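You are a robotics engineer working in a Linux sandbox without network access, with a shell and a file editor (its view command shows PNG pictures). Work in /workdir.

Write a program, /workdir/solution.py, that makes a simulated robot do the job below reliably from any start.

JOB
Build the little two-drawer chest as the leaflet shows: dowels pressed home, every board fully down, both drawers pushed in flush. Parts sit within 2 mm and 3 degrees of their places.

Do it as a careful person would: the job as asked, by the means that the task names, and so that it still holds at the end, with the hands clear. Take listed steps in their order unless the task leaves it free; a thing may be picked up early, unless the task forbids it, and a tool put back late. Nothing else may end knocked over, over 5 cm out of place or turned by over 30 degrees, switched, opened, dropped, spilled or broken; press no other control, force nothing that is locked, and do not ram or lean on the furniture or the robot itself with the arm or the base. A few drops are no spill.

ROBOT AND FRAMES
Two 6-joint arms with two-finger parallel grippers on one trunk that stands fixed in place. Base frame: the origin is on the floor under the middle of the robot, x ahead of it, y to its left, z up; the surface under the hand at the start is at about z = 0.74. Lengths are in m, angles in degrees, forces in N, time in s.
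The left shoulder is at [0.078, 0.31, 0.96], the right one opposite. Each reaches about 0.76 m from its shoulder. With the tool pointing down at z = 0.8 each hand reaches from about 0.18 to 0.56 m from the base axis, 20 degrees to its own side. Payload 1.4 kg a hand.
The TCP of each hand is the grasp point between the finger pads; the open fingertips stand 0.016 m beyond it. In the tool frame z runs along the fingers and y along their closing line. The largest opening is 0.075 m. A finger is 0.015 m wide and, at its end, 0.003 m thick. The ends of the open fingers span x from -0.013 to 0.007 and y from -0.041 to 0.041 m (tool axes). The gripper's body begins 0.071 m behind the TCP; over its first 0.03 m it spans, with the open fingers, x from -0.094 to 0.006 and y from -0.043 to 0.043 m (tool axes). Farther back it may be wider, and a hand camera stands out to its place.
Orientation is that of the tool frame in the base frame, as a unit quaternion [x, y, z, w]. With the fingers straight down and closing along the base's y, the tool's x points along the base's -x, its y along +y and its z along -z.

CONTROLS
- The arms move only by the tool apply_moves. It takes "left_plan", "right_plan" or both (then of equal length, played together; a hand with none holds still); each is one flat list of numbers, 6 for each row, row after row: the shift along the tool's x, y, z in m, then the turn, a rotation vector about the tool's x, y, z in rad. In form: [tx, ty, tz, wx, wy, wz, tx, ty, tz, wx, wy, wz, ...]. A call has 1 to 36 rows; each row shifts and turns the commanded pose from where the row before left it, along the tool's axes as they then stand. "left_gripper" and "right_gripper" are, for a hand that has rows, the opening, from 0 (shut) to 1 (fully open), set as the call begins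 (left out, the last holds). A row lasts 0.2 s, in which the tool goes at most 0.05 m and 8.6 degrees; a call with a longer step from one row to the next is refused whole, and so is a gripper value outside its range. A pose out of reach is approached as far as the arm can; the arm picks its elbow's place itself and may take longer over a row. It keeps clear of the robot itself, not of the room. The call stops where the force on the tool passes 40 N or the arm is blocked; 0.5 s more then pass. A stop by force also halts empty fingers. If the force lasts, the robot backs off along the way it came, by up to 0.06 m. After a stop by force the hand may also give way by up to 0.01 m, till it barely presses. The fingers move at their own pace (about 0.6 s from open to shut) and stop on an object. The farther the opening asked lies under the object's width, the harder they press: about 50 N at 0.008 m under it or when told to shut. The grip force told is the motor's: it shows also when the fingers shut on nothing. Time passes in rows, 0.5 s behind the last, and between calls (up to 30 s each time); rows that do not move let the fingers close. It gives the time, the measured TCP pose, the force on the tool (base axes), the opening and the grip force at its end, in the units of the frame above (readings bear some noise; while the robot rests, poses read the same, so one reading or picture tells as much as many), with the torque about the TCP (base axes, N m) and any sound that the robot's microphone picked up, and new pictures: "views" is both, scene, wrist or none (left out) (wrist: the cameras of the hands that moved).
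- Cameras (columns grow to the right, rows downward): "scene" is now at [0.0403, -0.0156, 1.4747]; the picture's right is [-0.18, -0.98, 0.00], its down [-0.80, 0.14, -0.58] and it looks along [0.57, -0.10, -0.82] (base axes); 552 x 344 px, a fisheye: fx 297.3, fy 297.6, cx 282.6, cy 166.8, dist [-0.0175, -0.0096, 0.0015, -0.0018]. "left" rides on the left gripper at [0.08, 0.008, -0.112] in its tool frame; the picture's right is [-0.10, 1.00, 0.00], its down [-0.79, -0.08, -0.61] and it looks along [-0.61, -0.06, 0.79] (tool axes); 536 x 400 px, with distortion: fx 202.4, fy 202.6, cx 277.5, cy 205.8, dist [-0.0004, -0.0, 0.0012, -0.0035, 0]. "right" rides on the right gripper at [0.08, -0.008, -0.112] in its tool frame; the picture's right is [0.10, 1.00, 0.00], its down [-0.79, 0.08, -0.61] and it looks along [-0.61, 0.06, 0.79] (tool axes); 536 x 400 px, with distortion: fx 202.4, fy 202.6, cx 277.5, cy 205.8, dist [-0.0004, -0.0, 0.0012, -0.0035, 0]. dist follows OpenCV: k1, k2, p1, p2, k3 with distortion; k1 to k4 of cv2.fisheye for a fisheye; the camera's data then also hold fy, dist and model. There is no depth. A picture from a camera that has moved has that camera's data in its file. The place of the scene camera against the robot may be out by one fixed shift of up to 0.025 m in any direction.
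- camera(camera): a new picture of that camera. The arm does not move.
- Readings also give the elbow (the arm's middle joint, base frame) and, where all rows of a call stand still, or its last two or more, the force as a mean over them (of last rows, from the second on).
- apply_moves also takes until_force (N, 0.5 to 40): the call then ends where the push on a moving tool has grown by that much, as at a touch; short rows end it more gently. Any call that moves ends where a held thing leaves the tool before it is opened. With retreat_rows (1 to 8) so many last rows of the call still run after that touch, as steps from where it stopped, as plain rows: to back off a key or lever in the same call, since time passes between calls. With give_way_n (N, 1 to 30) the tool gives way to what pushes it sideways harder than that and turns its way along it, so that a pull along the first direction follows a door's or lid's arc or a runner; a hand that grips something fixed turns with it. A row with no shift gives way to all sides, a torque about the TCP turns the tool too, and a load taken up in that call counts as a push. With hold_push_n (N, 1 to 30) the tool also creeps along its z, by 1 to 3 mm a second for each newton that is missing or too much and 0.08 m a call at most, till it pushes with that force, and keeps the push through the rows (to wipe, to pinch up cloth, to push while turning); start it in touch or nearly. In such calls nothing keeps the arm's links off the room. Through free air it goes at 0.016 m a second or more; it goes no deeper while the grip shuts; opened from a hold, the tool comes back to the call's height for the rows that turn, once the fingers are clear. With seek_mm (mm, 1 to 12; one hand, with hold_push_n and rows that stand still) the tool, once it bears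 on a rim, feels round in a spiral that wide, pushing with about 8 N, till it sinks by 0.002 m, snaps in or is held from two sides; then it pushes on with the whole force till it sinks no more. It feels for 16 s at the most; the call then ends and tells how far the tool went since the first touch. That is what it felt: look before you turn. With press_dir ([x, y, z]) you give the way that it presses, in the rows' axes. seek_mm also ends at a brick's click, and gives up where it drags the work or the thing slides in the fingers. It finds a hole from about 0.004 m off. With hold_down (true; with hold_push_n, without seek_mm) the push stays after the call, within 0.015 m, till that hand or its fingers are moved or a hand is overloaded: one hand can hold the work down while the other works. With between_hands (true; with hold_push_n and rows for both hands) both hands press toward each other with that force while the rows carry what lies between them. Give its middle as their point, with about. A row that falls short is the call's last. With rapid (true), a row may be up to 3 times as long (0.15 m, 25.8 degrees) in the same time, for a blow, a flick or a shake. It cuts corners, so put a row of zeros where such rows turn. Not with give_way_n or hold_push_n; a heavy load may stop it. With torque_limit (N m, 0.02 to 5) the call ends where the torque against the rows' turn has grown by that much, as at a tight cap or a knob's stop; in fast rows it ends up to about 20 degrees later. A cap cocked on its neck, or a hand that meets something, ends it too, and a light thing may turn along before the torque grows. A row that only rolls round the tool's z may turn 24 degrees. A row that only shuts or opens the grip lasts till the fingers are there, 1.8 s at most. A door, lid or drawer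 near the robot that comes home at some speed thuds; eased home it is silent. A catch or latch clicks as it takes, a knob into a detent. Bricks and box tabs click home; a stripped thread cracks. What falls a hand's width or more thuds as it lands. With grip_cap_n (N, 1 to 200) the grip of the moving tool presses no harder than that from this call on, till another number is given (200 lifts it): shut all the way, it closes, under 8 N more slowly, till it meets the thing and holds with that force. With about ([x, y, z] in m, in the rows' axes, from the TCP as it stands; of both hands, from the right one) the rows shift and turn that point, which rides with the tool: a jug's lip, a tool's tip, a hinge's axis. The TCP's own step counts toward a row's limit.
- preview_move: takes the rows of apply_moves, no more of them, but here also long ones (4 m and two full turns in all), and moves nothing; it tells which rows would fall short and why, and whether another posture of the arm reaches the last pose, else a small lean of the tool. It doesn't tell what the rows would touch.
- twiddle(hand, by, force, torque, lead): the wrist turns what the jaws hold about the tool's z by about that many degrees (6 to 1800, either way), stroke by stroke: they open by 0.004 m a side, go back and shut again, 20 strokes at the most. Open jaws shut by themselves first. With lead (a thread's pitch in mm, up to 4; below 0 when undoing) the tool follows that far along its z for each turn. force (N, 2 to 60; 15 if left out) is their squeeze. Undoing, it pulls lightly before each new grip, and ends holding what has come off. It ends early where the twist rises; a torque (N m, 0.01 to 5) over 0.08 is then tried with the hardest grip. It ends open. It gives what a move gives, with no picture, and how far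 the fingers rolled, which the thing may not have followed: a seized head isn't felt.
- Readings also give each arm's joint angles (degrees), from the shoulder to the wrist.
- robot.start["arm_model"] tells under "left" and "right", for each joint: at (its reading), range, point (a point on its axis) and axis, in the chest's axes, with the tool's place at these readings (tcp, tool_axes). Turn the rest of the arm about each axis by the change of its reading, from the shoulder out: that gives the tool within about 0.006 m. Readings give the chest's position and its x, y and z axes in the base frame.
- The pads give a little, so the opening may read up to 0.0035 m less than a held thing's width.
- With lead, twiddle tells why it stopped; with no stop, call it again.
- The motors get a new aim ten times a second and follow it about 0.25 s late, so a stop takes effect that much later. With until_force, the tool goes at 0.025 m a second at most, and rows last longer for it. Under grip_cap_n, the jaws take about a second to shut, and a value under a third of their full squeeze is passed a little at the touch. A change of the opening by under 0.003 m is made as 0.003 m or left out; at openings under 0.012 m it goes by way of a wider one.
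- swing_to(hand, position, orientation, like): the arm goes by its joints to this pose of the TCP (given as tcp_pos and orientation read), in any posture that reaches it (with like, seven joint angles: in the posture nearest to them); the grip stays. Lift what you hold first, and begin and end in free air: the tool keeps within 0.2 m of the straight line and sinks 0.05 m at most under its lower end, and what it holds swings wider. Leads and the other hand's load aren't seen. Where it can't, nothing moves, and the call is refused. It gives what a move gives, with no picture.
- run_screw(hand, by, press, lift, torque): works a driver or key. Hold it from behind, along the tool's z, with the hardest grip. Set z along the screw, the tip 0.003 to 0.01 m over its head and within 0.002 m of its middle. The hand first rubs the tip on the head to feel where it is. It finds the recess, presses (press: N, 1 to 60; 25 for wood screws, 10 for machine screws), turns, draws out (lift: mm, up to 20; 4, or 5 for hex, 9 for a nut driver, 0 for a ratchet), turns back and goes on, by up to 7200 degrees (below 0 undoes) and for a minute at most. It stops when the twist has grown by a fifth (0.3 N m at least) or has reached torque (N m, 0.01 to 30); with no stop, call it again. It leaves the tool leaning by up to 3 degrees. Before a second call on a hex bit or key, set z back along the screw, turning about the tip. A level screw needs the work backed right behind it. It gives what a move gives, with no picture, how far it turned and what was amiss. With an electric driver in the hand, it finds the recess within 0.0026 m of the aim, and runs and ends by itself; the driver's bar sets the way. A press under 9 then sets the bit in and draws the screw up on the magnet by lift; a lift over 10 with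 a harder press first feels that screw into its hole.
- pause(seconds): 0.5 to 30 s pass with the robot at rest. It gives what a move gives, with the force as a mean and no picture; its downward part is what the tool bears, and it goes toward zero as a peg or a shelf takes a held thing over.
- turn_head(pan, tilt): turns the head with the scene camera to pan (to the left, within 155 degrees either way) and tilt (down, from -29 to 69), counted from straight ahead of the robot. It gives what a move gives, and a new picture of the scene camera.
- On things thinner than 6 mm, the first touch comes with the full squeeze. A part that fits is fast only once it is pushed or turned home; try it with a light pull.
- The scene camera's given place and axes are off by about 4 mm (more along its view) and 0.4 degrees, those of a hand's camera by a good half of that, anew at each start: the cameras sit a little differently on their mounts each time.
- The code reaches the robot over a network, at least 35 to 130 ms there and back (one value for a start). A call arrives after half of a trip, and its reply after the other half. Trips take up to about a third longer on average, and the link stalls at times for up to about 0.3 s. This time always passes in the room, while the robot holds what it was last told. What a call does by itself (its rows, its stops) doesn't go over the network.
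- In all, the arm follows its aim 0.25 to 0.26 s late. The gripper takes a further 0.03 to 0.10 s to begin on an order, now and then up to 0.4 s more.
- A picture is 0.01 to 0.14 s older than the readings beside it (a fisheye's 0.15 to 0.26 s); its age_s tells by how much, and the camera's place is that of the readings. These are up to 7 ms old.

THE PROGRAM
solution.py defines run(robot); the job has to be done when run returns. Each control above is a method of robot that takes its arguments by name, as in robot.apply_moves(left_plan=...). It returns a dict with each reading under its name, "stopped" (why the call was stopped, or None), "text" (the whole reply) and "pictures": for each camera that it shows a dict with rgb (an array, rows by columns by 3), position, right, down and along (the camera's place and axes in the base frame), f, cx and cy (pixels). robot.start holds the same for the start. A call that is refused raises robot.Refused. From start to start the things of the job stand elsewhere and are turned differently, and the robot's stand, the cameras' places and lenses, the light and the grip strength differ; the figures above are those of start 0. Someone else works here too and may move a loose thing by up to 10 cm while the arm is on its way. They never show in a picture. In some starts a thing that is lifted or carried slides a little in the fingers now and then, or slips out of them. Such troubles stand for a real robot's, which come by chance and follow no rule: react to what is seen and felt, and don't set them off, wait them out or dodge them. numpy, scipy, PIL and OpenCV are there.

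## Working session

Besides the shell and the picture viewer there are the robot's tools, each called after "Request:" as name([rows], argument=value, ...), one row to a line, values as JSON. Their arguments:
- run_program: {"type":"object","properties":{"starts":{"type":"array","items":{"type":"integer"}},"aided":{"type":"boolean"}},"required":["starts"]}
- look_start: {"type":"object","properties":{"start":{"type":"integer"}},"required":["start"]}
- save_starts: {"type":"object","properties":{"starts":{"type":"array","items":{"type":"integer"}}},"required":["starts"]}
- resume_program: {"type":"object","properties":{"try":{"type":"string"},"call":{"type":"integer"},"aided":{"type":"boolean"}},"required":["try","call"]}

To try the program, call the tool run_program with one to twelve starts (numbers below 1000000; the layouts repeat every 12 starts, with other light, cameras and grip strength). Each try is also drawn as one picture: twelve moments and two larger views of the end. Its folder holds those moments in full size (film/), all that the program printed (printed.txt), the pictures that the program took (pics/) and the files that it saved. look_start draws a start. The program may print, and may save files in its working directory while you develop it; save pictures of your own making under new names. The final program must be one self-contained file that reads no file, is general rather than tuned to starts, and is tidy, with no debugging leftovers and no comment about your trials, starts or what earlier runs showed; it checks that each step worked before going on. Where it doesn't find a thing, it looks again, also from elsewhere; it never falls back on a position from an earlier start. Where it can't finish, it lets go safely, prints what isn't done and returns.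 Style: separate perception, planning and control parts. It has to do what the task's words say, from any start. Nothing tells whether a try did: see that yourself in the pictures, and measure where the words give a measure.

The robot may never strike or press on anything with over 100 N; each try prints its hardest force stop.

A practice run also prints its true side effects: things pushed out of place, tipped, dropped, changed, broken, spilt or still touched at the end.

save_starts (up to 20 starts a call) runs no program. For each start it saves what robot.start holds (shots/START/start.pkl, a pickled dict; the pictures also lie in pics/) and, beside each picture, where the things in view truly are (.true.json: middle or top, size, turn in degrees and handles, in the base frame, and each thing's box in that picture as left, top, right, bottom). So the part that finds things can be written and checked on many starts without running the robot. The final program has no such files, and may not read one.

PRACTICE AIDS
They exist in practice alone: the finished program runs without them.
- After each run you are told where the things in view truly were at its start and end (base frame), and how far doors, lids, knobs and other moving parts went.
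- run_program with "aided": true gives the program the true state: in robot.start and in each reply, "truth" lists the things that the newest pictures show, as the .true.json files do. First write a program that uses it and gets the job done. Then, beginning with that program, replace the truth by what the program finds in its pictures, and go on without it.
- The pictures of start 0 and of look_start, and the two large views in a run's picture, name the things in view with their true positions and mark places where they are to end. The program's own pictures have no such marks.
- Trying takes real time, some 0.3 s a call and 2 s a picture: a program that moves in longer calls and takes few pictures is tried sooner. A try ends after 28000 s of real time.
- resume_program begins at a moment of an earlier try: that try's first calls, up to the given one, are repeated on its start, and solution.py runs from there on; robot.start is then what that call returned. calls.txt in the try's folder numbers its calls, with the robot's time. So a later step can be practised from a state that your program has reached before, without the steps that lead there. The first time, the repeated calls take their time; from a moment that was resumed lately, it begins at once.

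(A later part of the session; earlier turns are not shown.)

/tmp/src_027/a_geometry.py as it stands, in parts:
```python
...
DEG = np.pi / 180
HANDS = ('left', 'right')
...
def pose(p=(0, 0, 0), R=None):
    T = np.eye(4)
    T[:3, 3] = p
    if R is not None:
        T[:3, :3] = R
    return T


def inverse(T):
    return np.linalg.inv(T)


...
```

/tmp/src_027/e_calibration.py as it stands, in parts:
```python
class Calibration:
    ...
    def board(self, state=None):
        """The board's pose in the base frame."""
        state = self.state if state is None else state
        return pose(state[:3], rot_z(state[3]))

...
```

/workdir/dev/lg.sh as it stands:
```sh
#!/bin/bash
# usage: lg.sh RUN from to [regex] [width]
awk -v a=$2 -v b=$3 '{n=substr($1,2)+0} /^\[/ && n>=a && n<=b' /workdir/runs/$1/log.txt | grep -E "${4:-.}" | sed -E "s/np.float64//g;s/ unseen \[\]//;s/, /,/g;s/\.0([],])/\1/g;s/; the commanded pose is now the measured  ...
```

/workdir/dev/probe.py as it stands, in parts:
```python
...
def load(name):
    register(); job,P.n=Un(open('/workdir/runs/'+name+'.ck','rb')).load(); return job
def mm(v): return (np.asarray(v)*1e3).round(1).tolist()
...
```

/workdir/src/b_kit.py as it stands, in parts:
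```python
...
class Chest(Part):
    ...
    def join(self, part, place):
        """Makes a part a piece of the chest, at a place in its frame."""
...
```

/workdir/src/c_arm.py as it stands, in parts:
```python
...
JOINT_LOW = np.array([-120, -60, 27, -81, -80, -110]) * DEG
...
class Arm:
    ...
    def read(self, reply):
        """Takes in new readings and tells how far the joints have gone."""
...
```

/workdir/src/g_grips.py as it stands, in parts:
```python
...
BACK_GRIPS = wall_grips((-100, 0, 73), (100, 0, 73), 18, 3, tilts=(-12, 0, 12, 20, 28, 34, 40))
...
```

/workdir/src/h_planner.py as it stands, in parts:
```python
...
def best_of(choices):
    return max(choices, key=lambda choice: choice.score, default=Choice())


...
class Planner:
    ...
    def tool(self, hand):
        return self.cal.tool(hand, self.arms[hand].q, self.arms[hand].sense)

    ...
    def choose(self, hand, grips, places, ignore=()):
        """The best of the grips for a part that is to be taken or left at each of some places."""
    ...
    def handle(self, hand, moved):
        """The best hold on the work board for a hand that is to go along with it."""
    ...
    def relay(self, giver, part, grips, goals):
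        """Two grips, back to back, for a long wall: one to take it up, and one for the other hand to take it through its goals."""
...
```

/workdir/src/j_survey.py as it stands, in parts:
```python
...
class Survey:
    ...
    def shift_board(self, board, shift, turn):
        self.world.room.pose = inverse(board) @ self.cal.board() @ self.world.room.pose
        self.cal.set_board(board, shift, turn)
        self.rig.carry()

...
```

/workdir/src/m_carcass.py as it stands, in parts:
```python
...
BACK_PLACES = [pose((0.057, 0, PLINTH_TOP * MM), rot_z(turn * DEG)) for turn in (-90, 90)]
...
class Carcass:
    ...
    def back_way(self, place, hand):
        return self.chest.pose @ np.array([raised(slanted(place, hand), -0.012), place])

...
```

```bash
cd /workdir; dev/lg.sh 029_start85 619 651 "==|next_stop|TROUBLE" 200; echo; dev/lg.sh 029_start93 540 1100 "==|TROUBLE|!|hover|lower|checkpoint" 170 | head -120
```

```text
619 == misfit left side 0.0 ([0.2,127.1,16.8],[0.1,-0.2,0.3]) ([85,128,59],0,0) chest ([85.4,0.4,0.2],[0,-0.1,0.2]) ([86,0,8],0,0)
619 == join left side ([0.2,127.1,16.8],[0.1,-0.2,0.3]) ([85,128,59],0,0) ([85.4,0.4,0.2],[0,-0.1,0.2]) ([86,0,8],0,0)
619 next_stop [370,102.3] [388,102.1] [(-0.0),(-0.6)]
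619 next_stop [370,102.3] [388,102.1] [(-0.0),(-0.6)]
649 == slid [388,102.1] [390.7,101.9] ([386,99,749],[0,0,0])
649 next_stop [370,102.3] False [(-0.0),(-4.4)]
649 TROUBLE no hand can bring the back to its place
649 == recover
651 TROUBLE no hand can bring the back to its place
651 == recover

549 hover right side ([1.2,-126.5,36.9],[0.2,-1.1,-0.2]) ([86,-128,79],0,1) q [-39,66,26,73,-13,-36]
550 lower right side 11.0 stays 2.6 ([6.3,-129.8,30.5],[-0.4,-1.1,-0]) [3,-2,6]
559 == misfit right side inf ([0.1,-127.9,29.7],[0.3,7.5,0.2]) ([91,-129,71],0,8) chest ([85.2,-0.5,0.3],[0.2,0.1,-0]) ([86,-1,8],0,0)
561 == misfit right side inf ([0.4,-128,29.1],[0.3,7.6,0.3]) ([91,-129,71],0,8) chest ([85.3,-0.5,0.3],[0.1,0.1,0.1]) ([86,-1,8],0,0)
563 == misfit right side inf ([0.5,-128.1,29.4],[0.5,7.8,0.3]) ([91,-129,71],0,8) chest ([85.2,-0.5,0.3],[0.1,0.2,0.1]) ([86,-1,8],0,0)
565 == misfit right side inf ([0.3,-128.2,29.3],[0.4,7.7,0.2]) ([91,-129,71],0,8) chest ([85.3,-0.4,0.3],[0.1,0.2,0.1]) ([86,-1,8],0,0)
567 == misfit right side inf ([0.5,-128,29.2],[0.4,8,0.3]) ([91,-129,71],0,8) chest ([85.2,-0.5,0.3],[0.1,0.1,-0]) ([86,-1,8],0,0)
569 == misfit right side inf ([0.3,-127.8,29.6],[0.2,7.4,0.3]) ([91,-129,71],0,8) chest ([85.3,-0.2,0.4],[0.1,0.2,-0.1]) ([86,-1,8],0,0)
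569 TROUBLE the right side is not fully down
569 == recover
572 == take right side ([85.6,-128.1,29.8],[0.2,7.6,0.3]) ([91,-129,71],0,8) right -0.8 [-11.5,0,70] [ 0.34  0.   -0.94]
573   ! {'right hand out of reach,approached as far as the arm can': "row 7 (row 7: the arm can't take that pose from this posture; short by 0.004 m and 5.0 degrees)"}
573 TROUBLE right hand out of reach,approached as far as the arm can
573 == recover
576 == take right side ([85.6,-128.1,29.8],[0.2,7.6,0.3]) ([91,-129,71],0,8) right -0.8 [-11.5,0,70] [ 0.34  0.   -0.94]
596 hover right side ([-0.7,-127.7,37.7],[-0.2,0.1,-0.1]) ([85,-128,80],0,0) q [33,46,67,48,9,33]
597 lower right side 11.0 stays 5.0 ([0.8,-127.7,32.8],[-0.1,-0.2,-0.2]) [-2,-1,12]
607 hover right side ([-0.1,-128.3,39.4],[-0.3,-0.2,-0.2]) ([85,-129,81],0,0) q [33,46,67,48,9,33]
608 lower right side 11.0 stays 6.0 ([1.3,-127.4,33.8],[-0.1,-0.4,-0.2]) [1,1,11]
627 hover right side ([0.3,-127.3,40],[-0.2,-0.1,0.2]) ([86,-128,82],0,0) q [33,46,66,48,8,33]
628 lower right side 11.0 stays 6.5 ([1.4,-127.1,34.3],[-0,-0.4,0.2]) [-2,0,9]
631 TROUBLE the right side has not found its pegs
631 == recover
643 hover right side ([-0,-127.4,37.8],[0.1,-0,0.1]) ([86,-128,80],0,0) q [33,46,66,48,9,33]
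644 lower right side 11.0 stays 0.4 ([0.4,-126.8,28.3],[0.1,-0.1,0]) [0,-1,0]
653 == misfit right side 0.7 ([0.3,-127.7,17.5],[-0.6,-0.1,-0.1]) ([86,-128,59],0,0) chest ([85.1,-0.5,0.4],[0.1,0.3,0.2]) ([86,0,8],0,0)
653 == join right side ([0.3,-127.7,17.5],[-0.6,-0.1,-0.1]) ([86,-128,59],0,0) ([85.1,-0.5,0.4],[0.1,0.3,0.2]) ([86,0,8],0,0)
653 == take left side ([0.3,279.4,0.4],[0,-0.2,0.1]) ([2,279,42],0,0) left -0.2 [-9.3,0,70.7] [ 0.21  0.   -0.98]
672 hover left side ([-0.3,128,38],[-0.1,0.1,0.4]) ([86,127,80],0,1) q [-10,38,81,49,-1,-9]
673 lower left side 11.0 stays 1.9 ([0.1,127.8,29.4],[0.1,0.1,0.2]) [0,0,0]
682 == misfit left side -0.3 ([0.5,127.7,16.4],[-0.2,-0.3,0.2]) ([86,127,59],0,0) chest ([85.5,0.1,0.3],[0.1,0.2,0.2]) ([86,0,8],0,0)
682 == join left side ([0.5,127.7,16.4],[-0.2,-0.3,0.2]) ([86,127,59],0,0) ([85.5,0.1,0.3],[0.1,0.2,0.2]) ([86,0,8],0,0)
682 checkpoint stand_uprights
706 == slid [370,95.7] [363,96.9] ([364,101,749],[0,0,0])
706 == take back ([0.2,322.9,-0.2],[-0.1,0.1,0]) ([-2,322,37],90,0) left -1.9 [-33.9,0,68.3] [ 0.56  0.   -0.83]
727 hover back ([62.9,9,104.2],[2.3,2.4,-90.3]) ([149,8,141],0,3) q [-14,44,57,70,30,75]
741 lower back 60.0 stays 5.1 ([59.7,-2.3,81.7],[0.3,-0.8,-90.4]) [5,-1,5]
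742 TROUBLE the back has not found its grooves
744 == recover
755 hover back ([63,7.8,103],[2.1,2.3,-90.5]) ([149,7,140],0,3) q [-12,42,62,66,37,76]
769 lower back 60.0 stays 4.0 ([58.6,-2.5,80.5],[0.3,-0.6,-90.1]) [4,-1,6]
771 lower back 45.0 stays 5.0 ([57.9,-5.1,66.4],[-0.6,-1.1,-90.4]) [0,-2,7]
772 lower back 25.0 stays 18.1 ([56.7,-11.4,59.5],[-3.2,-3.3,-90.4]) [-3,4,23]
785 TROUBLE the back does not show on the chest
785 == recover
788 == relocate ['back']
791 == relocated [('drawer',([-134.5,-280.2,0.3],[-0.2,-0,0.4])),('drawer',([130.9,-311.4,0.3],[-0.1,0.2,167.3])),('top',([-129.9,27.6,25.2],[0,0,0.5]))]
791 == take back ([136.2,3.4,64.5],[0.3,-0.4,-102.7]) ([144,3,91],1,18) left -2.3 [28.6,0,68.3] [ 0.56  0.   -0.83]
814 hover back ([62.9,7.6,101.5],[2.3,2.4,-90.5]) ([148,27,139],0,3) q [-21,46,54,65,31,66]
828 lower back 60.0 stays 2.3 ([57.1,3,78.7],[0.9,0.6,-89.8]) [5,-1,3]
829 TROUBLE the back has not found its grooves
831 == recover
842 hover back ([63.1,8.5,102.3],[2.3,2.4,-90.6]) ([149,26,139],0,3) q [-19,44,58,62,36,67]
852 lower back 60.0 stays -1.2 ([55.8,2.7,75.3],[0.2,0.6,-90]) [3,-1,1]
853 TROUBLE the back has not found its grooves
855 == recover
868 hover back ([63.3,8.8,101.6],[2.3,2.3,-90.5]) ([149,8,138],1,3) q [-19,44,62,56,41,64]
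878 lower back 60.0 stays -3.3 ([56.4,1.7,73.2],[0.3,0.5,-90]) [5,-1,0]
880 lower back 45.0 stays -0.6 ([57,0.4,61.1],[0.1,0.3,-90.3]) [0,0,0]
881 lower back 25.0 stays -2.4 ([56.7,-0.1,39.2],[-0.4,-0,-90]) [0,-1,1]
882 lower back 8.0 stays -1.8 ([56,-0.9,22.8],[-0.4,0,-90]) [1,0,0]
891 == misfit back 0.1 ([56.8,0.1,16],[-0.6,1.3,-90.1]) ([143,0,54],1,0) chest ([85.4,0.1,0.2],[-0.1,-0.1,0.4]) ([86,0,8],1,0)
891 == join back ([56.8,0.1,16],[-0.6,1.3,-90.1]) ([143,0,54],1,0) ([85.4,0.1,0.2],[-0.1,-0.1,0.4]) ([86,0,8],1,0)
891 checkpoint fit_back
891 == take top ([-129.6,28,25.1],[0,-0,0.5]) ([-130,27,45],1,0) left -1.0 [61.5,7.5,34.1] [ 0.   -0.47 -0.88]
908 hover top ([0,-0.5,103.5],[0.1,-0.1,-0.1]) ([86,0,123],1,0) q [-19,47,60,63,27,69]
909 lower top 1.7 stays -0.6 ([-0.1,-0.5,93.1],[0.1,-0.1,-0.1]) [-1,0,-3]
918 == misfit top 1.4 ([0.2,-0.5,93],[0.1,-0.1,0.2]) ([86,0,112],1,0) chest ([86.4,0.5,-0.1],[-0,-0.1,0.1]) ([86,0,8],1,0)
918 == join top ([0.2,-0.5,93],[0.1,-0.1,0.2]) ([86,0,112],1,0) ([86.4,0.5,-0.1],[-0,-0.1,0.1]) ([86,0,8],1,0)
918 checkpoint put_top_on
918 == take drawer ([-134.4,-279.3,0.2],[-0.1,-0,-0.1]) ([-83,-281,36],0,0) right -0.4 [4,0,71] [ 0.  0. -1.]
942 hover drawer ([-194.5,-70.2,29.8],[0.2,2.5,5.1]) ([-57,-66,64],5,3) q [61,38,83,59,-5,-33]
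957 == push [30.6,28.9] ([-97.3,-63.5,16.8],[-0.1,0,-0.9]) ([39,-64,53],0,0) ([86,0,8],1,0)
975 == join drawer ([-68.1,-64.2,16.8],[0.1,-0.1,0.7]) ([68,-64,53],2,0) ([85.3,-1.9,0.2],[-0.1,-0.2,0.1]) ([86,0,8],1,0)
975 == take drawer ([130.4,-310.3,0.3],[-0.1,0.1,167.8]) ([85,-300,36],168,0) right -0.2 [63.3,52.6,60.7] [-0.21  0.   -0.98]
988 == set_down drawer ([-117.5,-246.4,0],[0,0,-60])
993 hover drawer ([-203.2,-245.9,5.5],[-0.4,0.3,-59.4]) ([-92,-289,41],-59,0) q [27,15,127,38,-14,-93]
997 == take drawer ([-119.3,-246.6,0.1],[-0,0,-59.6]) ([-93,-289,36],-59,0) left -0.5 [4,15.8,70.7] [ 0.   -0.21 -0.98]
1022 hover drawer ([-194.9,70.4,29],[0.1,2.7,-4.9]) ([-59,64,63],-4,3) q [-31,1,134,42,12,63]
1038 == push [33.1,34.2] ([-101.2,62.8,16.7],[-0.1,0,0.6]) ([33,63,53],1,0) ([86,0,8],1,0)
1053 == push [3.2,0.3] ([-68.9,63.5,17],[-0,-0.5,-1.5]) ([66,64,53],-1,0) ([86,0,8],1,0)
1063 == push [2.9,2.9] ([-69.8,65.2,20.4],[-0,-0.8,0]) ([68,64,53],0,0) ([86,0,8],1,0)
1071 == join drawer ([-67.5,63.1,16.4],[-0.1,-0,-0.3]) ([68,64,53],0,0) ([85.6,0.1,0.5],[0,-0.1,-0.2]) ([86,0,8],1,0)
1071 checkpoint slide_drawers_in
```

```bash
cd /workdir; cat dev/env.py; grep -n "def keep\|def load" -A12 dev/probe.py dev/dbg.py | head -60; cat dev/mk.sh dev/mk_all.sh; cat dev/y3.py dev/y4.py
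```

```text
import glob as _g
for _f in sorted(_g.glob('/workdir/src/[a-z]_*.py'))+['/workdir/dev/dbg.py']: exec(compile(open(_f).read(),_f,'exec'))
dev/probe.py:30:def keep(job,name):
dev/probe.py-31-    register(); f=open(name+'.ck','wb'); Pk(f).dump((job,P.n)); f.close(); say('checkpoint',name)
dev/probe.py:32:def load(name):
dev/probe.py-33-    register(); job,P.n=Un(open('/workdir/runs/'+name+'.ck','rb')).load(); return job
dev/probe.py-34-def mm(v): return (np.asarray(v)*1e3).round(1).tolist()
dev/probe.py-35-def true_board():
dev/probe.py-36-    tb=[t for t in P.truth if 'work board' in t['name']]
dev/probe.py-37-    if tb: P.B=pose([tb[0]['centre'][0],tb[0]['centre'][1],0.749],rot_z((tb[0]['yaw']+90)*DEG))
dev/probe.py-38-    return P.__dict__.get('B')
dev/probe.py-39-def true_of(part):
dev/probe.py-40-    B=true_board(); key=part.name.split()[-1].replace('chest','plinth'); ts=[t for t in P.truth if key in t['name']]
dev/probe.py-41-    if B is None or not ts: return None,
dev/probe.py-42-    cs=[apply(inverse(B),t['centre']) for t in ts]; i=int(np.argmin([np.linalg.norm(c-part.pose[:3,3]) for c in cs]))
dev/probe.py-43-    return mm(cs[i]),float(round(ts[i]['yaw']-heading(B)/DEG+90,1)),ts[i]['tilt']
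dev/probe.py-44-def wrap(cls,name,after=None,before=None):
--
dev/dbg.py:21:def load_log(run):
dev/dbg.py-22-    L=pickle.load(open(f'runs/{run}/log.pkl','rb'))
dev/dbg.py-23-    for c in ('left','right','scene'):
dev/dbg.py-24-        files=sorted(glob.glob(f'runs/{run}/pics/*_{c}.png'),key=lambda f:int(os.path.basename(f).split('_')[0])); ps=[e[2]['pictures'][c] for e in L if c in e[2].get('pictures',{})]
dev/dbg.py-25-        for p,f in zip(ps,files if len(files)==len(ps) else files[len(files)-len(ps):]): p['file']=f
dev/dbg.py-26-    return L
dev/dbg.py-27-def with_rgb(run,i,r):
dev/dbg.py-28-    r=dict(r); r['pictures']={c:dict(p,rgb=cv2.imread(p['file'])[...,::-1]) for c,p in r.get('pictures',{}).items()}; return r
dev/dbg.py-29-class Replay:
dev/dbg.py-30-    def __init__(s,run): s.run=run; s.L=load_log(run); s.i=0; s.start=with_rgb(run,0,s.L[0][2])
dev/dbg.py-31-    def __getattr__(s,name):
dev/dbg.py-32-        def f(**k):
dev/dbg.py-33-            s.i+=1; assert s.L[s.i][0]==name,(s.i,name,s.L[s.i][0]); return with_rgb(s.run,s.i,s.L[s.i][2])
#!/bin/bash
# usage: mk.sh files... : dev build of solution.py
cd /workdir; cat src/[a-z]_*.py dev/dbg.py dev/probe.py dev/hooks.py "$@" > solution.py; python3 -m py_compile solution.py
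#!/bin/bash
cd /workdir; dev/mk.sh dev/y3.py; (timeout 570 python3 dev/mock.py 0 1 2 3 4 5 > /tmp/m1.txt 2>&1 & timeout 570 python3 dev/mock.py 6 7 8 9 10 11 > /tmp/m2.txt 2>&1; wait); cat /tmp/m1.txt /tmp/m2.txt | grep -v '^ \|^$' | sed 's/draw_board_near/near/;s/set_dowels/dow/;s/stand_uprights/up/;s/slide_drawers_in/drw/;s/put_//g' | cut -c1-200
def run(robot): stages(robot,['draw_board_near','set_dowels','stand_uprights','fit_back','put_top_on','slide_drawers_in','put_board_back',lambda j:j.rig.park(*HANDS)])
Part.errand=None
def run(robot): stages(robot,['fit_back','put_top_on','slide_drawers_in','put_board_back',lambda j:j.rig.park(*HANDS)],ck='027_start78/stand_uprights')
```

```bash
cd /workdir; for s in 84 85 86 87 88 89 91 92 93 94 95; do echo "== $s"; grep -E "next_stop|slid" runs/029_start$s/log.txt | sed -E 's/np.float64//g; s/^\[([0-9]+) [0-9]+s\]/\1/; s/, /,/g' | uniq | cut -c1-110 | head -9; done
```

```text
== 84
24 next_stop [370.0,13.9] [412.0,13.9] [(-0.6),(-0.0)]
57 == slid [412.0,13.9] [417.3,14.1] ([426.0,14.0,749.0],[0.0,0.0,0.0])
57 next_stop [370.0,13.9] False [(-1.0),(-0.0)]
631 next_stop [370.0,13.9] [382.0,13.9] [(-0.0),(-0.6)]
660 == slid [382.0,13.9] [387.5,12.4] ([397.0,13.0,749.0],[0.0,0.0,0.0])
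660 next_stop [370.0,13.9] False [(-0.0),(-0.6)]
== 85
24 next_stop [370.0,102.3] [418.0,102.3] [(-0.4),(-0.0)]
52 == slid [418.0,102.3] [422.0,101.3] ([417.0,99.0,749.0],[0.0,0.0,0.0])
52 next_stop [370.0,102.3] False [(-0.8),(-0.0)]
619 next_stop [370.0,102.3] [388.0,102.1] [(-0.0),(-0.6)]
649 == slid [388.0,102.1] [390.7,101.9] ([386.0,99.0,749.0],[0.0,0.0,0.0])
649 next_stop [370.0,102.3] False [(-0.0),(-4.4)]
== 86
24 next_stop [370.0,202.9] [412.0,202.9] [(-0.6),(-0.5)]
52 == slid [412.0,202.9] [417.0,201.4] ([414.0,197.0,749.0],[0.0,0.0,0.0])
52 next_stop [370.0,202.9] False [(-0.6),(-0.0)]
706 next_stop [370.0,202.9] [376.0,202.6] [(-0.0),(-0.6)]
737 == slid [376.0,202.6] [381.7,201.6] ([379.0,199.0,749.0],[0.0,0.0,0.0])
737 next_stop [370.0,202.9] False [(-0.0),(-1.4)]
1005 checkpoint slide_drawers_in
1005 next_stop [504.4,202.9] [504.4,202.9] [(-0.0),(-1.1)]
1037 next_stop [504.4,202.9] False [(-0.0),(-0.6)]
== 87
24 next_stop [370.0,37.7] [418.0,37.7] [(-0.6),(-0.0)]
55 == slid [418.0,37.7] [420.4,37.1] ([425.0,40.0,749.0],[0.0,0.0,0.0])
55 next_stop [370.0,37.7] False [(-0.6),(-0.0)]
== 88
24 next_stop [370.0,200.0] [418.0,200.0] [(-0.7),(-0.7)]
56 == slid [418.0,200.0] [422.7,200.3] ([428.0,196.0,749.0],[0.0,0.0,2.0])
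56 next_stop [370.0,200.0] False [(-1.1),(-0.7)]
641 next_stop [370.0,200.0] [382.0,200.0] [(-0.0),(-0.6)]
673 == slid [382.0,200.0] [387.0,199.5] ([391.0,195.0,749.0],[0.0,0.0,2.0])
673 next_stop [370.0,200.0] False [(-0.0),(-2.2)]
967 checkpoint slide_drawers_in
967 next_stop [494.3,200.0] [494.3,200.0] [(-0.0),(-2.1)]
997 == slid [494.3,200.0] [495.4,200.4] ([500.0,196.0,749.0],[0.0,0.0,1.0])
== 89
24 next_stop [370.0,151.9] [412.0,151.9] [(-0.6),(-0.3)]
50 == slid [412.0,151.9] [415.3,150.7] ([419.0,155.0,749.0],[0.0,0.0,-1.0])
50 next_stop [370.0,151.9] False [(-0.7),(-0.0)]
723 next_stop [370.0,151.9] [382.0,151.4] [(-0.0),(-0.7)]
754 == slid [382.0,151.4] [376.6,152.1] ([380.0,156.0,749.0],[0.0,0.0,-1.0])
754 next_stop [370.0,151.9] False [(-0.0),(-8.3)]
975 checkpoint slide_drawers_in
975 next_stop [507.9,151.9] [507.9,151.9] [(-0.0),(-0.9)]
1005 == slid [507.9,151.9] [500.7,152.6] ([504.0,158.0,749.0],[0.0,0.0,-2.0])
== 91
24 next_stop [370.0,170.4] [400.0,170.4] [(-0.5),(-0.3)]
56 == slid [400.0,170.4] [406.3,170.5] ([413.0,167.0,749.0],[0.0,0.0,1.0])
56 next_stop [370.0,170.4] False [(-0.3),(-0.0)]
608 next_stop [370.0,170.4] [370.0,170.4] [(-0.0),(-0.7)]
633 == slid [370.0,170.4] [366.9,169.3] ([372.0,166.0,749.0],[0.0,0.0,1.0])
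633 next_stop [370.0,170.4] False [(-0.0),(-2.1)]
  File "solution.py",line 2983,in slide_drawers_in
    self.slide_in(drawer)
  File "solution.py",line 2817,in slide_in
== 92
24 next_stop [370.0,-7.3] [412.0,-7.3] [(-0.6),(-0.0)]
55 == slid [412.0,-7.3] [416.8,-7.3] ([409.0,-9.0,749.0],[0.0,0.0,-1.0])
55 next_stop [370.0,-7.3] False [(-0.9),(-0.0)]
661 next_stop [370.0,-7.3] [376.0,-7.4] [(-0.0),(-0.6)]
693 == slid [376.0,-7.4] [381.2,-7.0] ([374.0,-8.0,749.0],[0.0,0.0,-1.0])
693 next_stop [370.0,-7.3] False [(-0.0),(-6.5)]
957 checkpoint slide_drawers_in
957 next_stop [523.2,-7.3] [523.2,-7.3] [(-0.0),(-8.4)]
989 == slid [523.2,-7.3] [521.5,-7.5] ([514.0,-9.0,749.0],[0.0,0.0,-1.0])
== 93
24 next_stop [370.0,95.7] [406.0,95.7] [(-0.5),(-0.0)]
59 == slid [406.0,95.7] [408.9,95.1] ([409.0,98.0,749.0],[0.0,0.0,0.0])
59 next_stop [370.0,95.7] False [(-0.8),(-0.0)]
682 next_stop [370.0,95.7] [370.0,95.7] [(-0.0),(-0.6)]
706 == slid [370.0,95.7] [363.0,96.9] ([364.0,101.0,749.0],[0.0,0.0,0.0])
706 next_stop [370.0,95.7] False [(-0.0),(-8.7)]
1071 checkpoint slide_drawers_in
1071 next_stop [498.7,95.7] [498.7,95.7] [(-0.0),(-16.5)]
1102 == slid [498.7,95.7] [499.3,95.6] ([501.0,101.0,749.0],[0.0,0.0,0.0])
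== 94
24 next_stop [370.0,-52.7] [406.0,-52.7] [(-0.6),(-0.0)]
50 == slid [406.0,-52.7] [405.9,-49.8] ([412.0,-48.0,749.0],[0.0,0.0,0.0])
50 next_stop [370.0,-52.7] False [(-1.3),(-0.0)]
== 95
24 next_stop [375.7,-50.2] [411.7,-50.2] [(-0.5),(-0.0)]
55 == slid [411.7,-50.2] [412.4,-49.4] ([417.0,-50.0,749.0],[0.0,0.0,0.0])
55 next_stop [375.7,-50.2] False [(-1.0),(-0.0)]
```

```bash
cd /workdir; dev/lg.sh 029_start88 740 1100 "==|TROUBLE|!|hover|checkpoint" 150 | head -60; dev/lg.sh 029_start95 480 603 "==|TROUBLE|!|fingers|dowels" 170
```

```text
740 == misfit top 1.4 ([0.2,0.2,92.8],[0.1,-0.3,0.2]) ([87.1,-0,113],0,0) chest ([86.7,0.2,0],[-0.1,-0.1,0]) ([86.1,-0,8],0,0)
740 == join top ([0.2,0.2,92.8],[0.1,-0.3,0.2]) ([87.1,-0,113],0,0) ([86.7,0.2,0],[-0.1,-0.1,0]) ([86.1,-0,8],0,0)
740 checkpoint put_top_on
740 == take drawer ([-177.9,-319.9,-0.1],[-0.1,-0.2,13]) ([-129.9,-308.7,36],13,0) right -0.2 [116.2,-3.3,60.7] [ 0.    0.21 -0.98]
751 == set_down drawer ([-87.5,-246.4,0],[0,0,-60])
757 hover drawer ([-174.9,-246.1,6.5],[-0.2,0.3,-60.2]) ([-64.1,-287.9,42],-60,0) q [26,24,114,30,-1,-6]
761 == take drawer ([-89.1,-244.5,0.1],[0,-0,-60]) ([-64,-285.9,36],-60,0) left -0.4 [4,0,71] [ 0.  0. -1.]
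783 hover drawer ([-193.4,-71.2,29.3],[-0,2.3,4.9]) ([-56.4,-67.1,64],5,3) q [-42,19,112,49,3,41]
799 == push [33.3,33.4] ([-100.8,-62.8,16.6],[-0,-0,0]) ([34.8,-63.3,53],0,0) ([86.1,-0,8],0,0)
813 == push [2.8,0.4] ([-68.9,-62.1,16.8],[-0,-0.3,-1.2]) ([66.8,-63.4,53],-2,0) ([86.1,-0,8],0,0)
827 == push [1.3,1.2] ([-68.5,-62.6,17.6],[0,-0.3,-0.1]) ([68.8,-63.4,53],-1,0) ([86.1,-0,8],0,0)
838 == join drawer ([-68.1,-64.9,17.2],[-0,-0.3,0.2]) ([68.8,-63.4,53],-1,0) ([86.7,0.1,0.4],[-0.1,-0,-0.1]) ([86.1,-0,8],0,0)
838 == take drawer ([111.5,-349.1,0],[-0.1,-0.1,61.4]) ([134.4,-305.9,36],61,0) right -0.2 [56.7,52.6,60.7] [ 0.21  0.   -0.98]
849 == set_down drawer ([-87.5,-246.4,0],[0,0,-60])
855 hover drawer ([-174.2,-246.8,4.9],[-0.2,-0.1,-59.8]) ([-63.1,-289,42],-60,0) q [34,35,95,50,13,91]
859 == take drawer ([-88.8,-247.5,-0],[-0.1,-0.1,-59.8]) ([-64.2,-289.9,36],-60,0) left -0.4 [4,0,71] [ 0.  0. -1.]
889 hover drawer ([-194.7,71.2,28.6],[0.2,2.4,-5.3]) ([-56.7,66,63],-5,3) q [-20,2,132,47,2,74]
905 == push [21.1,21.9] ([-88.9,63,16.8],[0,-0.1,0.4]) ([47.2,63.4,53],0,0) ([86.1,-0,8],0,0)
919 == push [2,0.3] ([-68.6,64,16.9],[-0.1,-0.1,-0.9]) ([67.3,63.7,53],-2,0) ([85.1,0,8],0,0)
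932 == push [0.2,2.5] ([-68.7,63.8,17],[0.1,-0.2,1.2]) ([68.3,63.7,53],-1,0) ([85.1,0,8],0,0)
944 == push [0,2] ([-68.2,63.7,17],[0.1,-0.4,1]) ([68.3,63.7,53],-1,0) ([86.1,-0,8],0,0)
956 == push [1.9,1.3] ([-69.3,64,17],[-0.1,0.2,-0.3]) ([68.3,63.7,53],-1,0) ([86.1,-0,8],0,0)
967 == join drawer ([-68,64.6,17.2],[0.1,-0.2,-0.4]) ([68.3,63.7,53],-1,0) ([86.4,0.2,0.9],[-0.1,-0,0.1]) ([86.1,-0,8],0,0)
967 checkpoint slide_drawers_in
997 == slid [494.3,200] [495.4,200.4] ([500,196,749],[0,0,1])
997 checkpoint put_board_back
999 checkpoint <lambda>
485 dowels [([317,-81.8,-3.6],[317,-78,-5])]
485 == nudge [317,-81.8,-3.6] [317,-78,-5] right -0.1 known 1 empty 1
494 dowels [([311.7,-79,-3.3],[310,-80,-5])]
494 == nudge [311.7,-79,-3.3] [310,-80,-5] right -0.0 known 1 empty 1
496 == pick [305,-77.6,-3.6] [310,-80,-5] right -10.7 True known 2 empty 1
498 == pick [308.3,-79.9,-3] [310,-80,-5] right -5.8 True known 2 empty 1
509 fingers r 0.0 0.0 tip [311.5,-79.7,-1.1]
509 TROUBLE the right fingers have missed their hold
509 == recover
513 == nudge [310.4,-78.8,-3.7] [322,-68,-5] right -0.0 known 1 empty 1
515 TROUBLE no loose dowel can be taken
515 == recover
519 dowels [([320.9,-69.8,-3.7],[322,-68,-5])]
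519 == nudge [320.9,-69.8,-3.7] [322,-68,-5] right -0.3 known 1 empty 1
539 dowels [([312.6,-70,-3.4],[312,-69,-5])]
539 == nudge [312.6,-70,-3.4] [312,-69,-5] right -0.1 known 1 empty 1
551 dowels [([299.8,-66.9,-3.6],[302,-68,-5])]
551 == nudge [299.8,-66.9,-3.6] [302,-68,-5] right -0.0 known 1 empty 1
562 dowels [([288.5,-66.7,-3.6],[293,-70,-5])]
562 == pick [288.5,-66.7,-3.6] [293,-70,-5] right -2.9 True known 1 empty 1
576 fingers r 0.0 6.2 tip [294.5,-64.2,-1.7]
578 == hand_over ('right',[6.8,-0.1,10.3],[0.54,0,-0.84],13.5)
598 fingers l 0.0 17.4 tip [-18.5,-22.5,152.9]
598 TROUBLE the left fingers have missed their hold
598 == recover
600 fingers l 27.4 27.4 tip [-12.1,-24.5,155.7]
603 == hand_over ('right',[5.8,-0.3,12.1],[0.54,0.01,-0.84],15.5)
603 == lay_out ('right',[5.8,-0.3,12.1],[0.54,0.01,-0.84],15.5)
```

```bash
cd /workdir; cat dev/probe.py | head -34; cat > /tmp/t.py <<'E'
exec(open('dev/env.py').read()); exec(open('dev/probe.py').read())
for s in (84,85,86,87,88,89,91,92,93,94,95):
  for st in ('draw_board_near','stand_uprights'):
    try: job=load(f'029_start{s}/{st}')
    except FileNotFoundError: continue
    pl=job.rig.plan; here=job.rig.cal.board(); out=[]
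    for x in (0.39,0.37,0.35,0.33):
        goal=here.copy(); goal[0,3]=x
        cs=[pl.handle(h,inverse(here)@goal) for h in HANDS]
        out.append('/'.join(f'{c.score:.1f}@{round(c.tool[0,3]*1e3) if c.tool is not None else ""},{round(c.tool[1,3]*1e3) if c.tool is not None and h=="left" else ""}' for c,h in zip(cs,HANDS)))
    print(s,st[:5],mm(here[:2,3]),*out,sep='  ')
E
python3 /tmp/t.py; grep -h "== hand_over" runs/02[5-9]*/log.txt | sed -E 's/np.float64//g' | awk -F'[][]' '{split($6,a,","); if (a[3]<-0.3) print}' | cut -c1-120
```

```text
import types,traceback
def register():
    m=types.ModuleType(Part.__module__); m.__dict__.update(globals()); sys.modules[Part.__module__]=m
def strip(r):
    o=dict(r); o.pop('text',None)
    if 'pictures' in o: o['pictures']={c:{k:v for k,v in p.items() if k!='rgb'} for c,p in o['pictures'].items()}
    return o
LOGF=None
def say(*a):
    global LOGF
    LOGF=LOGF or open('log.txt','a'); print(f'[{P.n} {P.t:.0f}s]',*a,file=LOGF,flush=True)
class Probe:
    def __init__(s,robot): s.robot=robot; s.start=robot.start; s.Refused=robot.Refused; s.n=0; s.t=0; s.log=[('start',{},strip(s.start))]; s.truth={}; s.note(s.start); s.looks=0
    def note(s,r):
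        s.t=r.get('t',s.t); s.force={h:np.round(r.get(h+'_wrist_force',[0,0,0])).astype(int).tolist() for h in HANDS}
        if 'truth' in r: s.truth=r['truth']
    def __getattr__(s,name):
        if name.startswith('__'): raise AttributeError(name)
        def f(**k):
            s.n+=1; r=getattr(s.robot,name)(**k); s.log.append((name,k,strip(r))); s.note(r)
            odd={a:b for a,b in r.items() if a=='heard' or ' hand' in a or 'went since' in a or (a=='stopped' and b)}
            if odd: say('  !',odd)
            return r
        return f
class Pk(pickle.Pickler):
    def persistent_id(s,o): return 'robot' if isinstance(o,Probe) else None
class Un(pickle.Unpickler):
    def persistent_id(s,o): return None
    def persistent_load(s,i): return P
def keep(job,name):
    register(); f=open(name+'.ck','wb'); Pk(f).dump((job,P.n)); f.close(); say('checkpoint',name)
def load(name):
    register(); job,P.n=Un(open('/workdir/runs/'+name+'.ck','rb')).load(); return job
def mm(v): return (np.asarray(v)*1e3).round(1).tolist()
[304 630s] == hand_over ('left', [7.4, 0.0, 14.2], [0.89, 0.0, -0.46], 13.5)
[98 214s] == hand_over ('right', [8.2, -0.1, 8.0], [0.93, -0.0, -0.37], 12.5)
[239 463s] == hand_over ('left', [5.8, 0.3, 10.9], [0.76, 0.0, -0.65], 15.5)
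[778 1699s] == hand_over ('right', [9.7, -0.2, 7.2], [0.86, -0.01, -0.51], 10.5)
[185 374s] == hand_over ('right', [7.1, 0.0, 12.0], [0.84, 0.0, -0.55], 13.5)
[198 400s] == hand_over ('right', [7.1, 0.0, 12.0], [0.84, 0.0, -0.55], 13.5)
[294 580s] == hand_over ('left', [10.3, 0.1, 9.5], [0.94, -0.0, -0.34], 10.5)
[373 772s] == hand_over ('right', [9.8, 0.4, 13.3], [0.92, 0.01, -0.39], 11.0)
[273 543s] == hand_over ('right', [5.9, -0.0, 10.7], [0.71, 0.0, -0.71], 15.0)
[486 1014s] == hand_over ('left', [8.8, 0.6, 12.3], [0.72, 0.01, -0.69], 11.0)
[207 423s] == hand_over ('left', [6.5, 0.0, 12.2], [0.92, -0.0, -0.4], 14.5)
[578 1095s] == hand_over ('right', [6.8, -0.1, 10.3], [0.54, 0.0, -0.84], 13.5)
[603 1143s] == hand_over ('right', [5.8, -0.3, 12.1], [0.54, 0.01, -0.84], 15.5)Traceback (most recent call last):
  File "/tmp/t.py", line 4, in <module>
    try: job=load(f'029_start{s}/{st}')
             ~~~~^^^^^^^^^^^^^^^^^^^^^^
  File "<string>", line 33, in load
ModuleNotFoundError: No module named '<run_path>'
```

```bash
cd /workdir; cat >> dev/env.py <<'E'
def offline():
    g=globals(); exec(open('/workdir/dev/probe.py').read(),g); import types
    g['P']=types.SimpleNamespace(n=0,t=0,truth=[]); m=types.ModuleType('<run_path>'); m.__dict__.update(g); sys.modules['<run_path>']=m
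E
sed -i "s/exec(open('dev\/probe.py').read())/offline()/" /tmp/t.py; python3 /tmp/t.py; for r in $(grep -l "== hand_over" runs/02[5-9]*/log.txt); do grep -E "== hand_over|== insert|TROUBLE|== lay_out" $r | sed -E 's/np.float64//g' | awk -F'[][]' -v r=$r '/hand_over/{split($6,a,","); if (a[3]<-0.3) {p=1; printf "%s %s -> ", r, $6; next}} p{print substr($0,1,90); p=0}'; done | cut -c6-170
```

```text
84  draw_  [417.3, 14.1]  -4.4@75,322/-0.0@-3,  -4.4@75,322/-0.0@-3,  -4.4@75,322/-0.0@-3,  -4.4@75,322/-0.0@-3,
84  stand  [417.0, 13.9]  -0.0@38,185/-0.6@-34,  -0.0@38,185/-4.5@-79,  -0.0@38,185/-17.5@5,  -0.0@38,185/-20.0@-16,
85  draw_  [422.0, 101.3]  -5.4@75,322/-0.0@-3,  -5.4@75,322/-0.0@-3,  -5.4@75,322/-0.0@-3,  -5.4@75,322/-0.0@-3,
85  stand  [421.9, 101.8]  -0.0@-42,185/-2.5@-68,  -0.0@-42,185/-5.8@-32,  -0.0@38,185/-6.0@5,  -0.0@38,185/-17.5@-3,
86  draw_  [417.0, 201.4]  -4.9@75,322/-0.0@-3,  -4.9@75,322/-0.0@-3,  -4.9@75,322/-0.0@-3,  -4.9@75,322/-0.0@-3,
86  stand  [416.9, 200.4]  -0.0@-42,185/-1.1@-68,  -0.0@-42,185/-3.6@-79,  -0.0@-42,185/-4.4@5,  -0.0@38,232/-15.1@-16,
87  draw_  [420.4, 37.1]  -5.4@75,322/-0.0@-3,  -5.4@75,322/-0.0@-3,  -5.4@75,322/-0.0@-3,  -5.4@75,322/-0.0@-3,
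88  draw_  [422.7, 200.3]  -5.6@75,322/-2.5@-68,  -5.6@75,322/-10.6@-32,  -5.6@75,322/-17.1@-16,  -5.6@75,322/-17.6@-3,
88  stand  [423.5, 200.1]  -0.0@-42,185/-1.1@-34,  -0.0@-42,185/-6.2@-8,  -0.0@38,185/-8.1@5,  -0.0@38,185/-18.2@-3,
89  draw_  [415.3, 150.7]  -5.9@75,322/-0.0@-3,  -5.9@75,322/-0.0@-3,  -5.9@75,322/-0.0@-3,  -5.9@75,322/-0.0@-3,
89  stand  [415.2, 150.0]  -0.0@-42,185/-1.4@-58,  -0.0@-42,185/-6.7@-21,  -0.0@-42,185/-7.6@5,  -0.0@38,185/-18.2@-16,
91  draw_  [406.3, 170.5]  -4.8@75,322/-0.0@-3,  -4.8@75,322/-0.0@-3,  -4.8@75,322/-0.0@-3,  -4.8@75,322/-0.0@-3,
91  stand  [407.5, 169.7]  -0.0@-42,185/-0.7@-71,  -0.0@-42,185/-2.4@-68,  -0.0@-42,185/-8.7@-32,  -0.0@38,185/-9.3@5,
92  draw_  [416.8, -7.3]  -4.4@75,322/-0.0@-3,  -4.4@75,322/-0.0@-3,  -4.4@75,322/-0.0@-3,  -4.4@75,322/-0.0@-3,
92  stand  [416.7, -7.9]  -0.0@-42,185/-1.6@-34,  -0.0@-42,185/-7.2@-32,  -0.0@-42,185/-11.3@5,  -0.0@38,185/-18.7@8,
93  draw_  [408.9, 95.1]  -4.9@75,322/-0.0@-3,  -4.9@75,322/-0.0@-3,  -4.9@75,322/-0.0@-3,  -4.9@75,322/-0.0@-3,
93  stand  [408.0, 94.1]  -0.0@-42,185/-0.6@-58,  -0.0@-42,185/-2.7@-79,  -0.0@-42,185/-8.4@5,  -0.0@38,185/-17.9@-16,
94  draw_  [405.9, -49.8]  -4.2@75,322/-0.0@-3,  -4.2@75,322/-0.0@-3,  -4.2@75,322/-0.0@-3,  -4.2@75,322/-0.0@-3,
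95  draw_  [412.4, -49.4]  -4.3@75,322/-0.0@-3,  -4.3@75,322/-0.0@-3,  -4.3@75,322/-0.0@-3,  -4.3@75,322/-0.0@-3,
025_start63/log.txt 0.89, 0.0, -0.46 -> [329 675s] == hand_over ('right', [9.8, -0.2, 19.1], [0.77, -0.0, 0.64], 10.0)
025_start66/log.txt 0.93, -0.0, -0.37 -> [123 259s] == insert ('left', [1.5, 0.0, 19.6], [0.19, 0.0, 0.98], 11.5) (115, 127.5)
025_start66/log.txt 0.76, 0.0, -0.65 -> [239 463s] == lay_out ('left', [5.8, 0.3, 10.9], [0.76, 0.0, -0.65], 15.5)
025_start66/log.txt 0.86, -0.01, -0.51 -> [804 1749s] == hand_over ('left', [10.7, 0.1, 19.3], [0.78, -0.01, 0.62], 9.0)
025_start71/log.txt 0.84, 0.0, -0.55 -> [185 374s] == lay_out ('right', [7.1, 0.0, 12.0], [0.84, 0.0, -0.55], 13.5)
025_start71/log.txt 0.84, 0.0, -0.55 -> [198 400s] == lay_out ('right', [7.1, 0.0, 12.0], [0.84, 0.0, -0.55], 13.5)
027_start72/log.txt 0.94, -0.0, -0.34 -> [317 626s] == hand_over ('right', [0.4, -0.1, 19.7], [0.22, -0.0, 0.98], 11.0)
027_start73/log.txt 0.92, 0.01, -0.39 -> [399 825s] == insert ('left', [0.9, 0.2, 15.3], [0.32, 0.01, 0.95], 15.5) (30, 0)
027_start76/log.txt 0.71, 0.0, -0.71 -> [273 543s] == lay_out ('right', [5.9, -0.0, 10.7], [0.71, 0.0, -0.71], 15.0)
027_start76/log.txt 0.72, 0.01, -0.69 -> [512 1062s] == hand_over ('right', [5.9, 0.4, 19.3], [0.7, 0.01, 0.71], 10.5)
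029_start84/log.txt 0.92, -0.0, -0.4 -> [235 475s] == insert ('right', [2.0, -0.3, 19.5], [0.25, -0.01, 0.97], 11.5) (-42, -127.5)
029_start95/log.txt 0.54, 0.0, -0.84 -> [598 1136s] TROUBLE the left fingers have missed their hold
029_start95/log.txt 0.54, 0.01, -0.84 -> [603 1143s] == lay_out ('right', [5.8, -0.3, 12.1], [0.54, 0.01, -0.84], 15.5)
```

```bash
cd /workdir; cp -r src /tmp/src_029; cat src/e_calibration.py; cat > /tmp/t.py <<'E'
exec(open('dev/env.py').read()); offline()
job=load('029_start85/stand_uprights'); pl=job.rig.plan; car=job.carcass; back=job.world.back
for low in (27,38):
  JOINT_LOW[2]=low*DEG; print('low',low)
  for by in (-0.05,0,0.04,0.07,0.1,0.13,0.16,0.2):
    out=[]
    for bx in (0.39,0.375,0.36,0.345,0.33):
        job.survey.shift_board(pose([bx,by,0.749]),0.004,0.01)
        direct = best_of([pl.choose(hand, BACK_GRIPS, [back.pose, *car.back_way(place, hand)], [back]) for place in BACK_PLACES for hand in HANDS])
        first, last = pl.relay('left', back, BACK_GRIPS, car.back_way(BACK_PLACES[0], 'right'))
        f=lambda c:f'{c.score:5.1f}@{c.tool[0,3]*1e3:4.0f}t{np.degrees(np.arcsin(abs(c.tool[0,2]))):2.0f}' if c else '    -        '
        out.append(f(direct)+'/'+f(last))
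    print(f'{by:5.2f}',*out,sep=' |')
E
python3 /tmp/t.py
```

```text
class Calibration:
    """Learns from the pictures where the hands truly are for given joint readings.

    A Kalman filter holds the board's pose in the base frame and, for each arm, a shift and a
    tilt of its base, joint offsets, sag, play, the camera's seat and a slowly changing rest.
    """

    BOARD = 4
    ARM = 35
    REST = np.r_[[0.15 * DEG] * 6, [0.4 * MM] * 3]
    PRIOR = np.r_[[12 * MM] * 3, [0.4 * DEG] * 2, np.array([1, 2, 2, 3, 2.5, 3.5]) * DEG, [0.7 * DEG] * 3,
                  [0.06 * DEG] * 6, [1.5 * MM] * 3, [0.2 * DEG] * 3, REST]
    PLAY = np.array([-0.03, -0.09, 0, -0.05, -0.1, -0.13]) * DEG
    NOISE = spread(0.15, 0.15, 0.15, 0.05, 0.05, 0.05)

    def __init__(self, seats):
        self.seat = seats
        self.fingers = {hand: inverse(seats[hand]) for hand in HANDS}
        self.state = np.zeros(self.BOARD + 2 * self.ARM)
        self.cov = np.diag(np.square(np.r_[np.zeros(self.BOARD), self.PRIOR, self.PRIOR]))

    def span(self, hand):
        first = self.BOARD + self.ARM * HANDS.index(hand)
        return slice(first, first + self.ARM)

    def board(self, state=None):
        """The board's pose in the base frame."""
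        state = self.state if state is None else state
        return pose(state[:3], rot_z(state[3]))

    def set_board(self, T, shift, turn):
        self.state[:self.BOARD] = *T[:3, 3], heading(T)
        self.doubt_board(shift, turn, lift=shift / 2)

    def doubt_board(self, shift, turn, lift=0.0):
        self.cov[:self.BOARD, :self.BOARD] += np.diag(np.square([shift, shift, lift, turn]))

    def terms(self, hand, state):
        """Board frame from the arm's own frame, and the camera's seat on the tool."""
        a = state[self.span(hand)]
        base = pose(SHOULDER[hand] + a[:3] + a[32:], rot_about([a[3], a[4], 0])) @ pose(-SHOULDER[hand])
        return inverse(self.board(state)) @ base, self.seat[hand] @ step_pose(a[20:26])

    def offsets(self, hand, q, sense, state):
        a = state[self.span(hand)]
        upper, fore, tool = np.sin([q[..., 1], q[..., 1] + q[..., 2] - FOREARM_BEND, q[..., 1:4].sum(axis=-1)])
        sag = np.stack([0 * upper, a[11] * (upper + fore), a[12] * fore, a[13] * tool, 0 * upper, 0 * upper], axis=-1)
        return a[5:11] + sag + (self.PLAY + a[14:20]) * sense + a[26:32]

    def camera(self, hand, q, sense, state=None):
        state = self.state if state is None else state
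        frame, seat = self.terms(hand, state)
        true = q + self.offsets(hand, q, sense, state)
        return frame @ (forward(true, hand) if true.ndim == 1 else np.array([forward(t, hand) for t in true])) @ seat

    def tool(self, hand, q, sense=0.0):
        """True pose of the fingers in the board frame, at one or many sets of readings."""
        return self.camera(hand, q, sense) @ self.fingers[hand]

    def joints(self, hand, tools, sense=0.0):
        """The readings at which the fingers are at one or many poses of the board frame."""
        frame, seat = self.terms(hand, self.state)
        true = backward(inverse(frame) @ tools @ inverse(seat @ self.fingers[hand]), hand)
        return true - self.offsets(hand, true - self.state[self.span(hand)][5:11], sense, self.state)

    def travelled(self, hand, angle):
        """The unexplained rest of the error fades and is renewed as the joints travel."""
        rest = np.arange(len(self.state))[self.span(hand)][26:]
        keep = np.exp(-0.04 - angle / (25 * DEG))
        self.state[rest] *= keep
        self.cov[rest] *= keep
        self.cov[:, rest] *= keep
        self.cov[rest, rest] += (1 - keep ** 2) * self.REST ** 2

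    def expect(self, hand, q, sense):
        """The camera's pose, its covariance, and how it depends on the state."""
        T = self.camera(hand, q, sense)
        H = np.zeros((6, len(self.state)))
        back = inverse(T)
        for i in np.r_[:self.BOARD, self.span(hand)]:
            state = self.state.copy()
            state[i] += 1e-6
            D = back @ self.camera(hand, q, sense, state)
            H[:, i] = np.array([D[0, 3], D[1, 3], D[2, 3], D[2, 1], D[0, 2], D[1, 0]]) / 1e-6
        return T, H @ self.cov @ H.T + self.NOISE, H

    def learn(self, hand, q, sense, picture):
        """Takes in a camera pose that was fitted with the expected one as its prior."""
        T, S, H = self.expect(hand, q, sense)
        gain = self.cov @ H.T @ np.linalg.inv(S)
        self.state += gain @ step_between(T, picture.pose)
        self.state += gain @ step_between(self.camera(hand, q, sense), picture.pose) * (np.trace(S[3:, 3:]) > DEG ** 2)
        values, vectors = np.linalg.eigh(S - picture.cov)
        self.cov -= gain @ (vectors * np.maximum(values, 0)) @ vectors.T @ gain.T
        self.cov = (self.cov + self.cov.T) / 2
low 27
-0.05 |    -        / -3.2@  73t40 |    -        / -3.2@  73t40 |    -        / -3.8@  98t40 |    -        / -3.8@  98t40 |    -        / -3.8@  98t40
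 0.00 |    -        / -3.3@  73t40 |    -        / -3.2@  73t40 |    -        / -3.8@  98t40 | -3.1@  27t40/ -3.8@  98t40 | -2.6@  27t40/ -3.8@  98t40
 0.04 |    -        / -4.0@  98t40 | -4.4@ -35t40/ -3.2@  73t40 | -3.0@  27t40/ -3.8@  98t40 | -2.5@  27t40/ -3.8@  98t40 | -2.3@  29t34/ -3.8@  98t40
 0.07 |    -        /    -         | -4.1@ -35t40/ -3.4@  73t40 | -2.6@  27t40/ -3.8@  98t40 | -2.5@  29t34/ -3.8@  98t40 | -2.2@  29t34/ -3.8@  98t40
 0.10 |    -        /    -         | -3.8@  27t40/ -4.6@  98t40 | -2.5@  27t40/ -3.8@  98t40 | -2.2@  29t34/ -3.8@  98t40 | -2.1@  30t28/ -3.8@  98t40
 0.13 |    -        /    -         | -3.6@  27t40/    -         | -2.5@  27t40/ -4.1@  98t40 | -2.2@  29t34/ -3.8@  98t40 | -1.9@  30t28/ -3.8@  98t40
 0.16 |    -        /    -         |    -        /    -         |    -        /    -         |    -        / -4.3@  98t40 | -7.8@ -72t12/ -3.8@  98t40
 0.20 |    -        /    -         |    -        /    -         |    -        /    -         | -6.0@ -84t12/    -         | -4.8@ -72t12/    -        
low 38
-0.05 |    -        / -3.2@  73t40 |    -        / -3.2@  73t40 |    -        / -3.8@  98t40 |    -        / -3.8@  98t40 |    -        / -3.8@  98t40
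 0.00 |    -        / -4.1@  98t40 |    -        / -3.2@  73t40 |    -        / -3.8@  98t40 |    -        / -3.8@  98t40 | -2.6@  27t40/ -3.8@  98t40
 0.04 |    -        /    -         |    -        / -3.3@  73t40 |    -        / -3.8@  98t40 | -2.5@  27t40/ -3.8@  98t40 | -2.3@  29t34/ -3.8@  98t40
 0.07 |    -        /    -         | -4.1@ -35t40/ -4.4@  98t40 | -2.9@  27t40/ -3.8@  98t40 | -2.5@  29t34/ -3.8@  98t40 | -2.2@  29t34/ -3.8@  98t40
 0.10 |    -        /    -         |    -        /    -         | -2.5@  27t40/ -3.8@  98t40 | -2.2@  29t34/ -3.8@  98t40 | -2.1@  30t28/ -3.8@  98t40
 0.13 |    -        /    -         | -3.6@  27t40/    -         | -2.5@  27t40/    -         | -2.2@  29t34/ -3.8@  98t40 | -1.9@  30t28/ -3.8@  98t40
 0.16 |    -        /    -         |    -        /    -         |    -        /    -         |    -        /    -         | -7.8@ -72t12/ -3.8@  98t40
 0.20 |    -        /    -         |    -        /    -         |    -        /    -         | -6.0@ -84t12/    -         | -4.8@ -72t12/    -        
```

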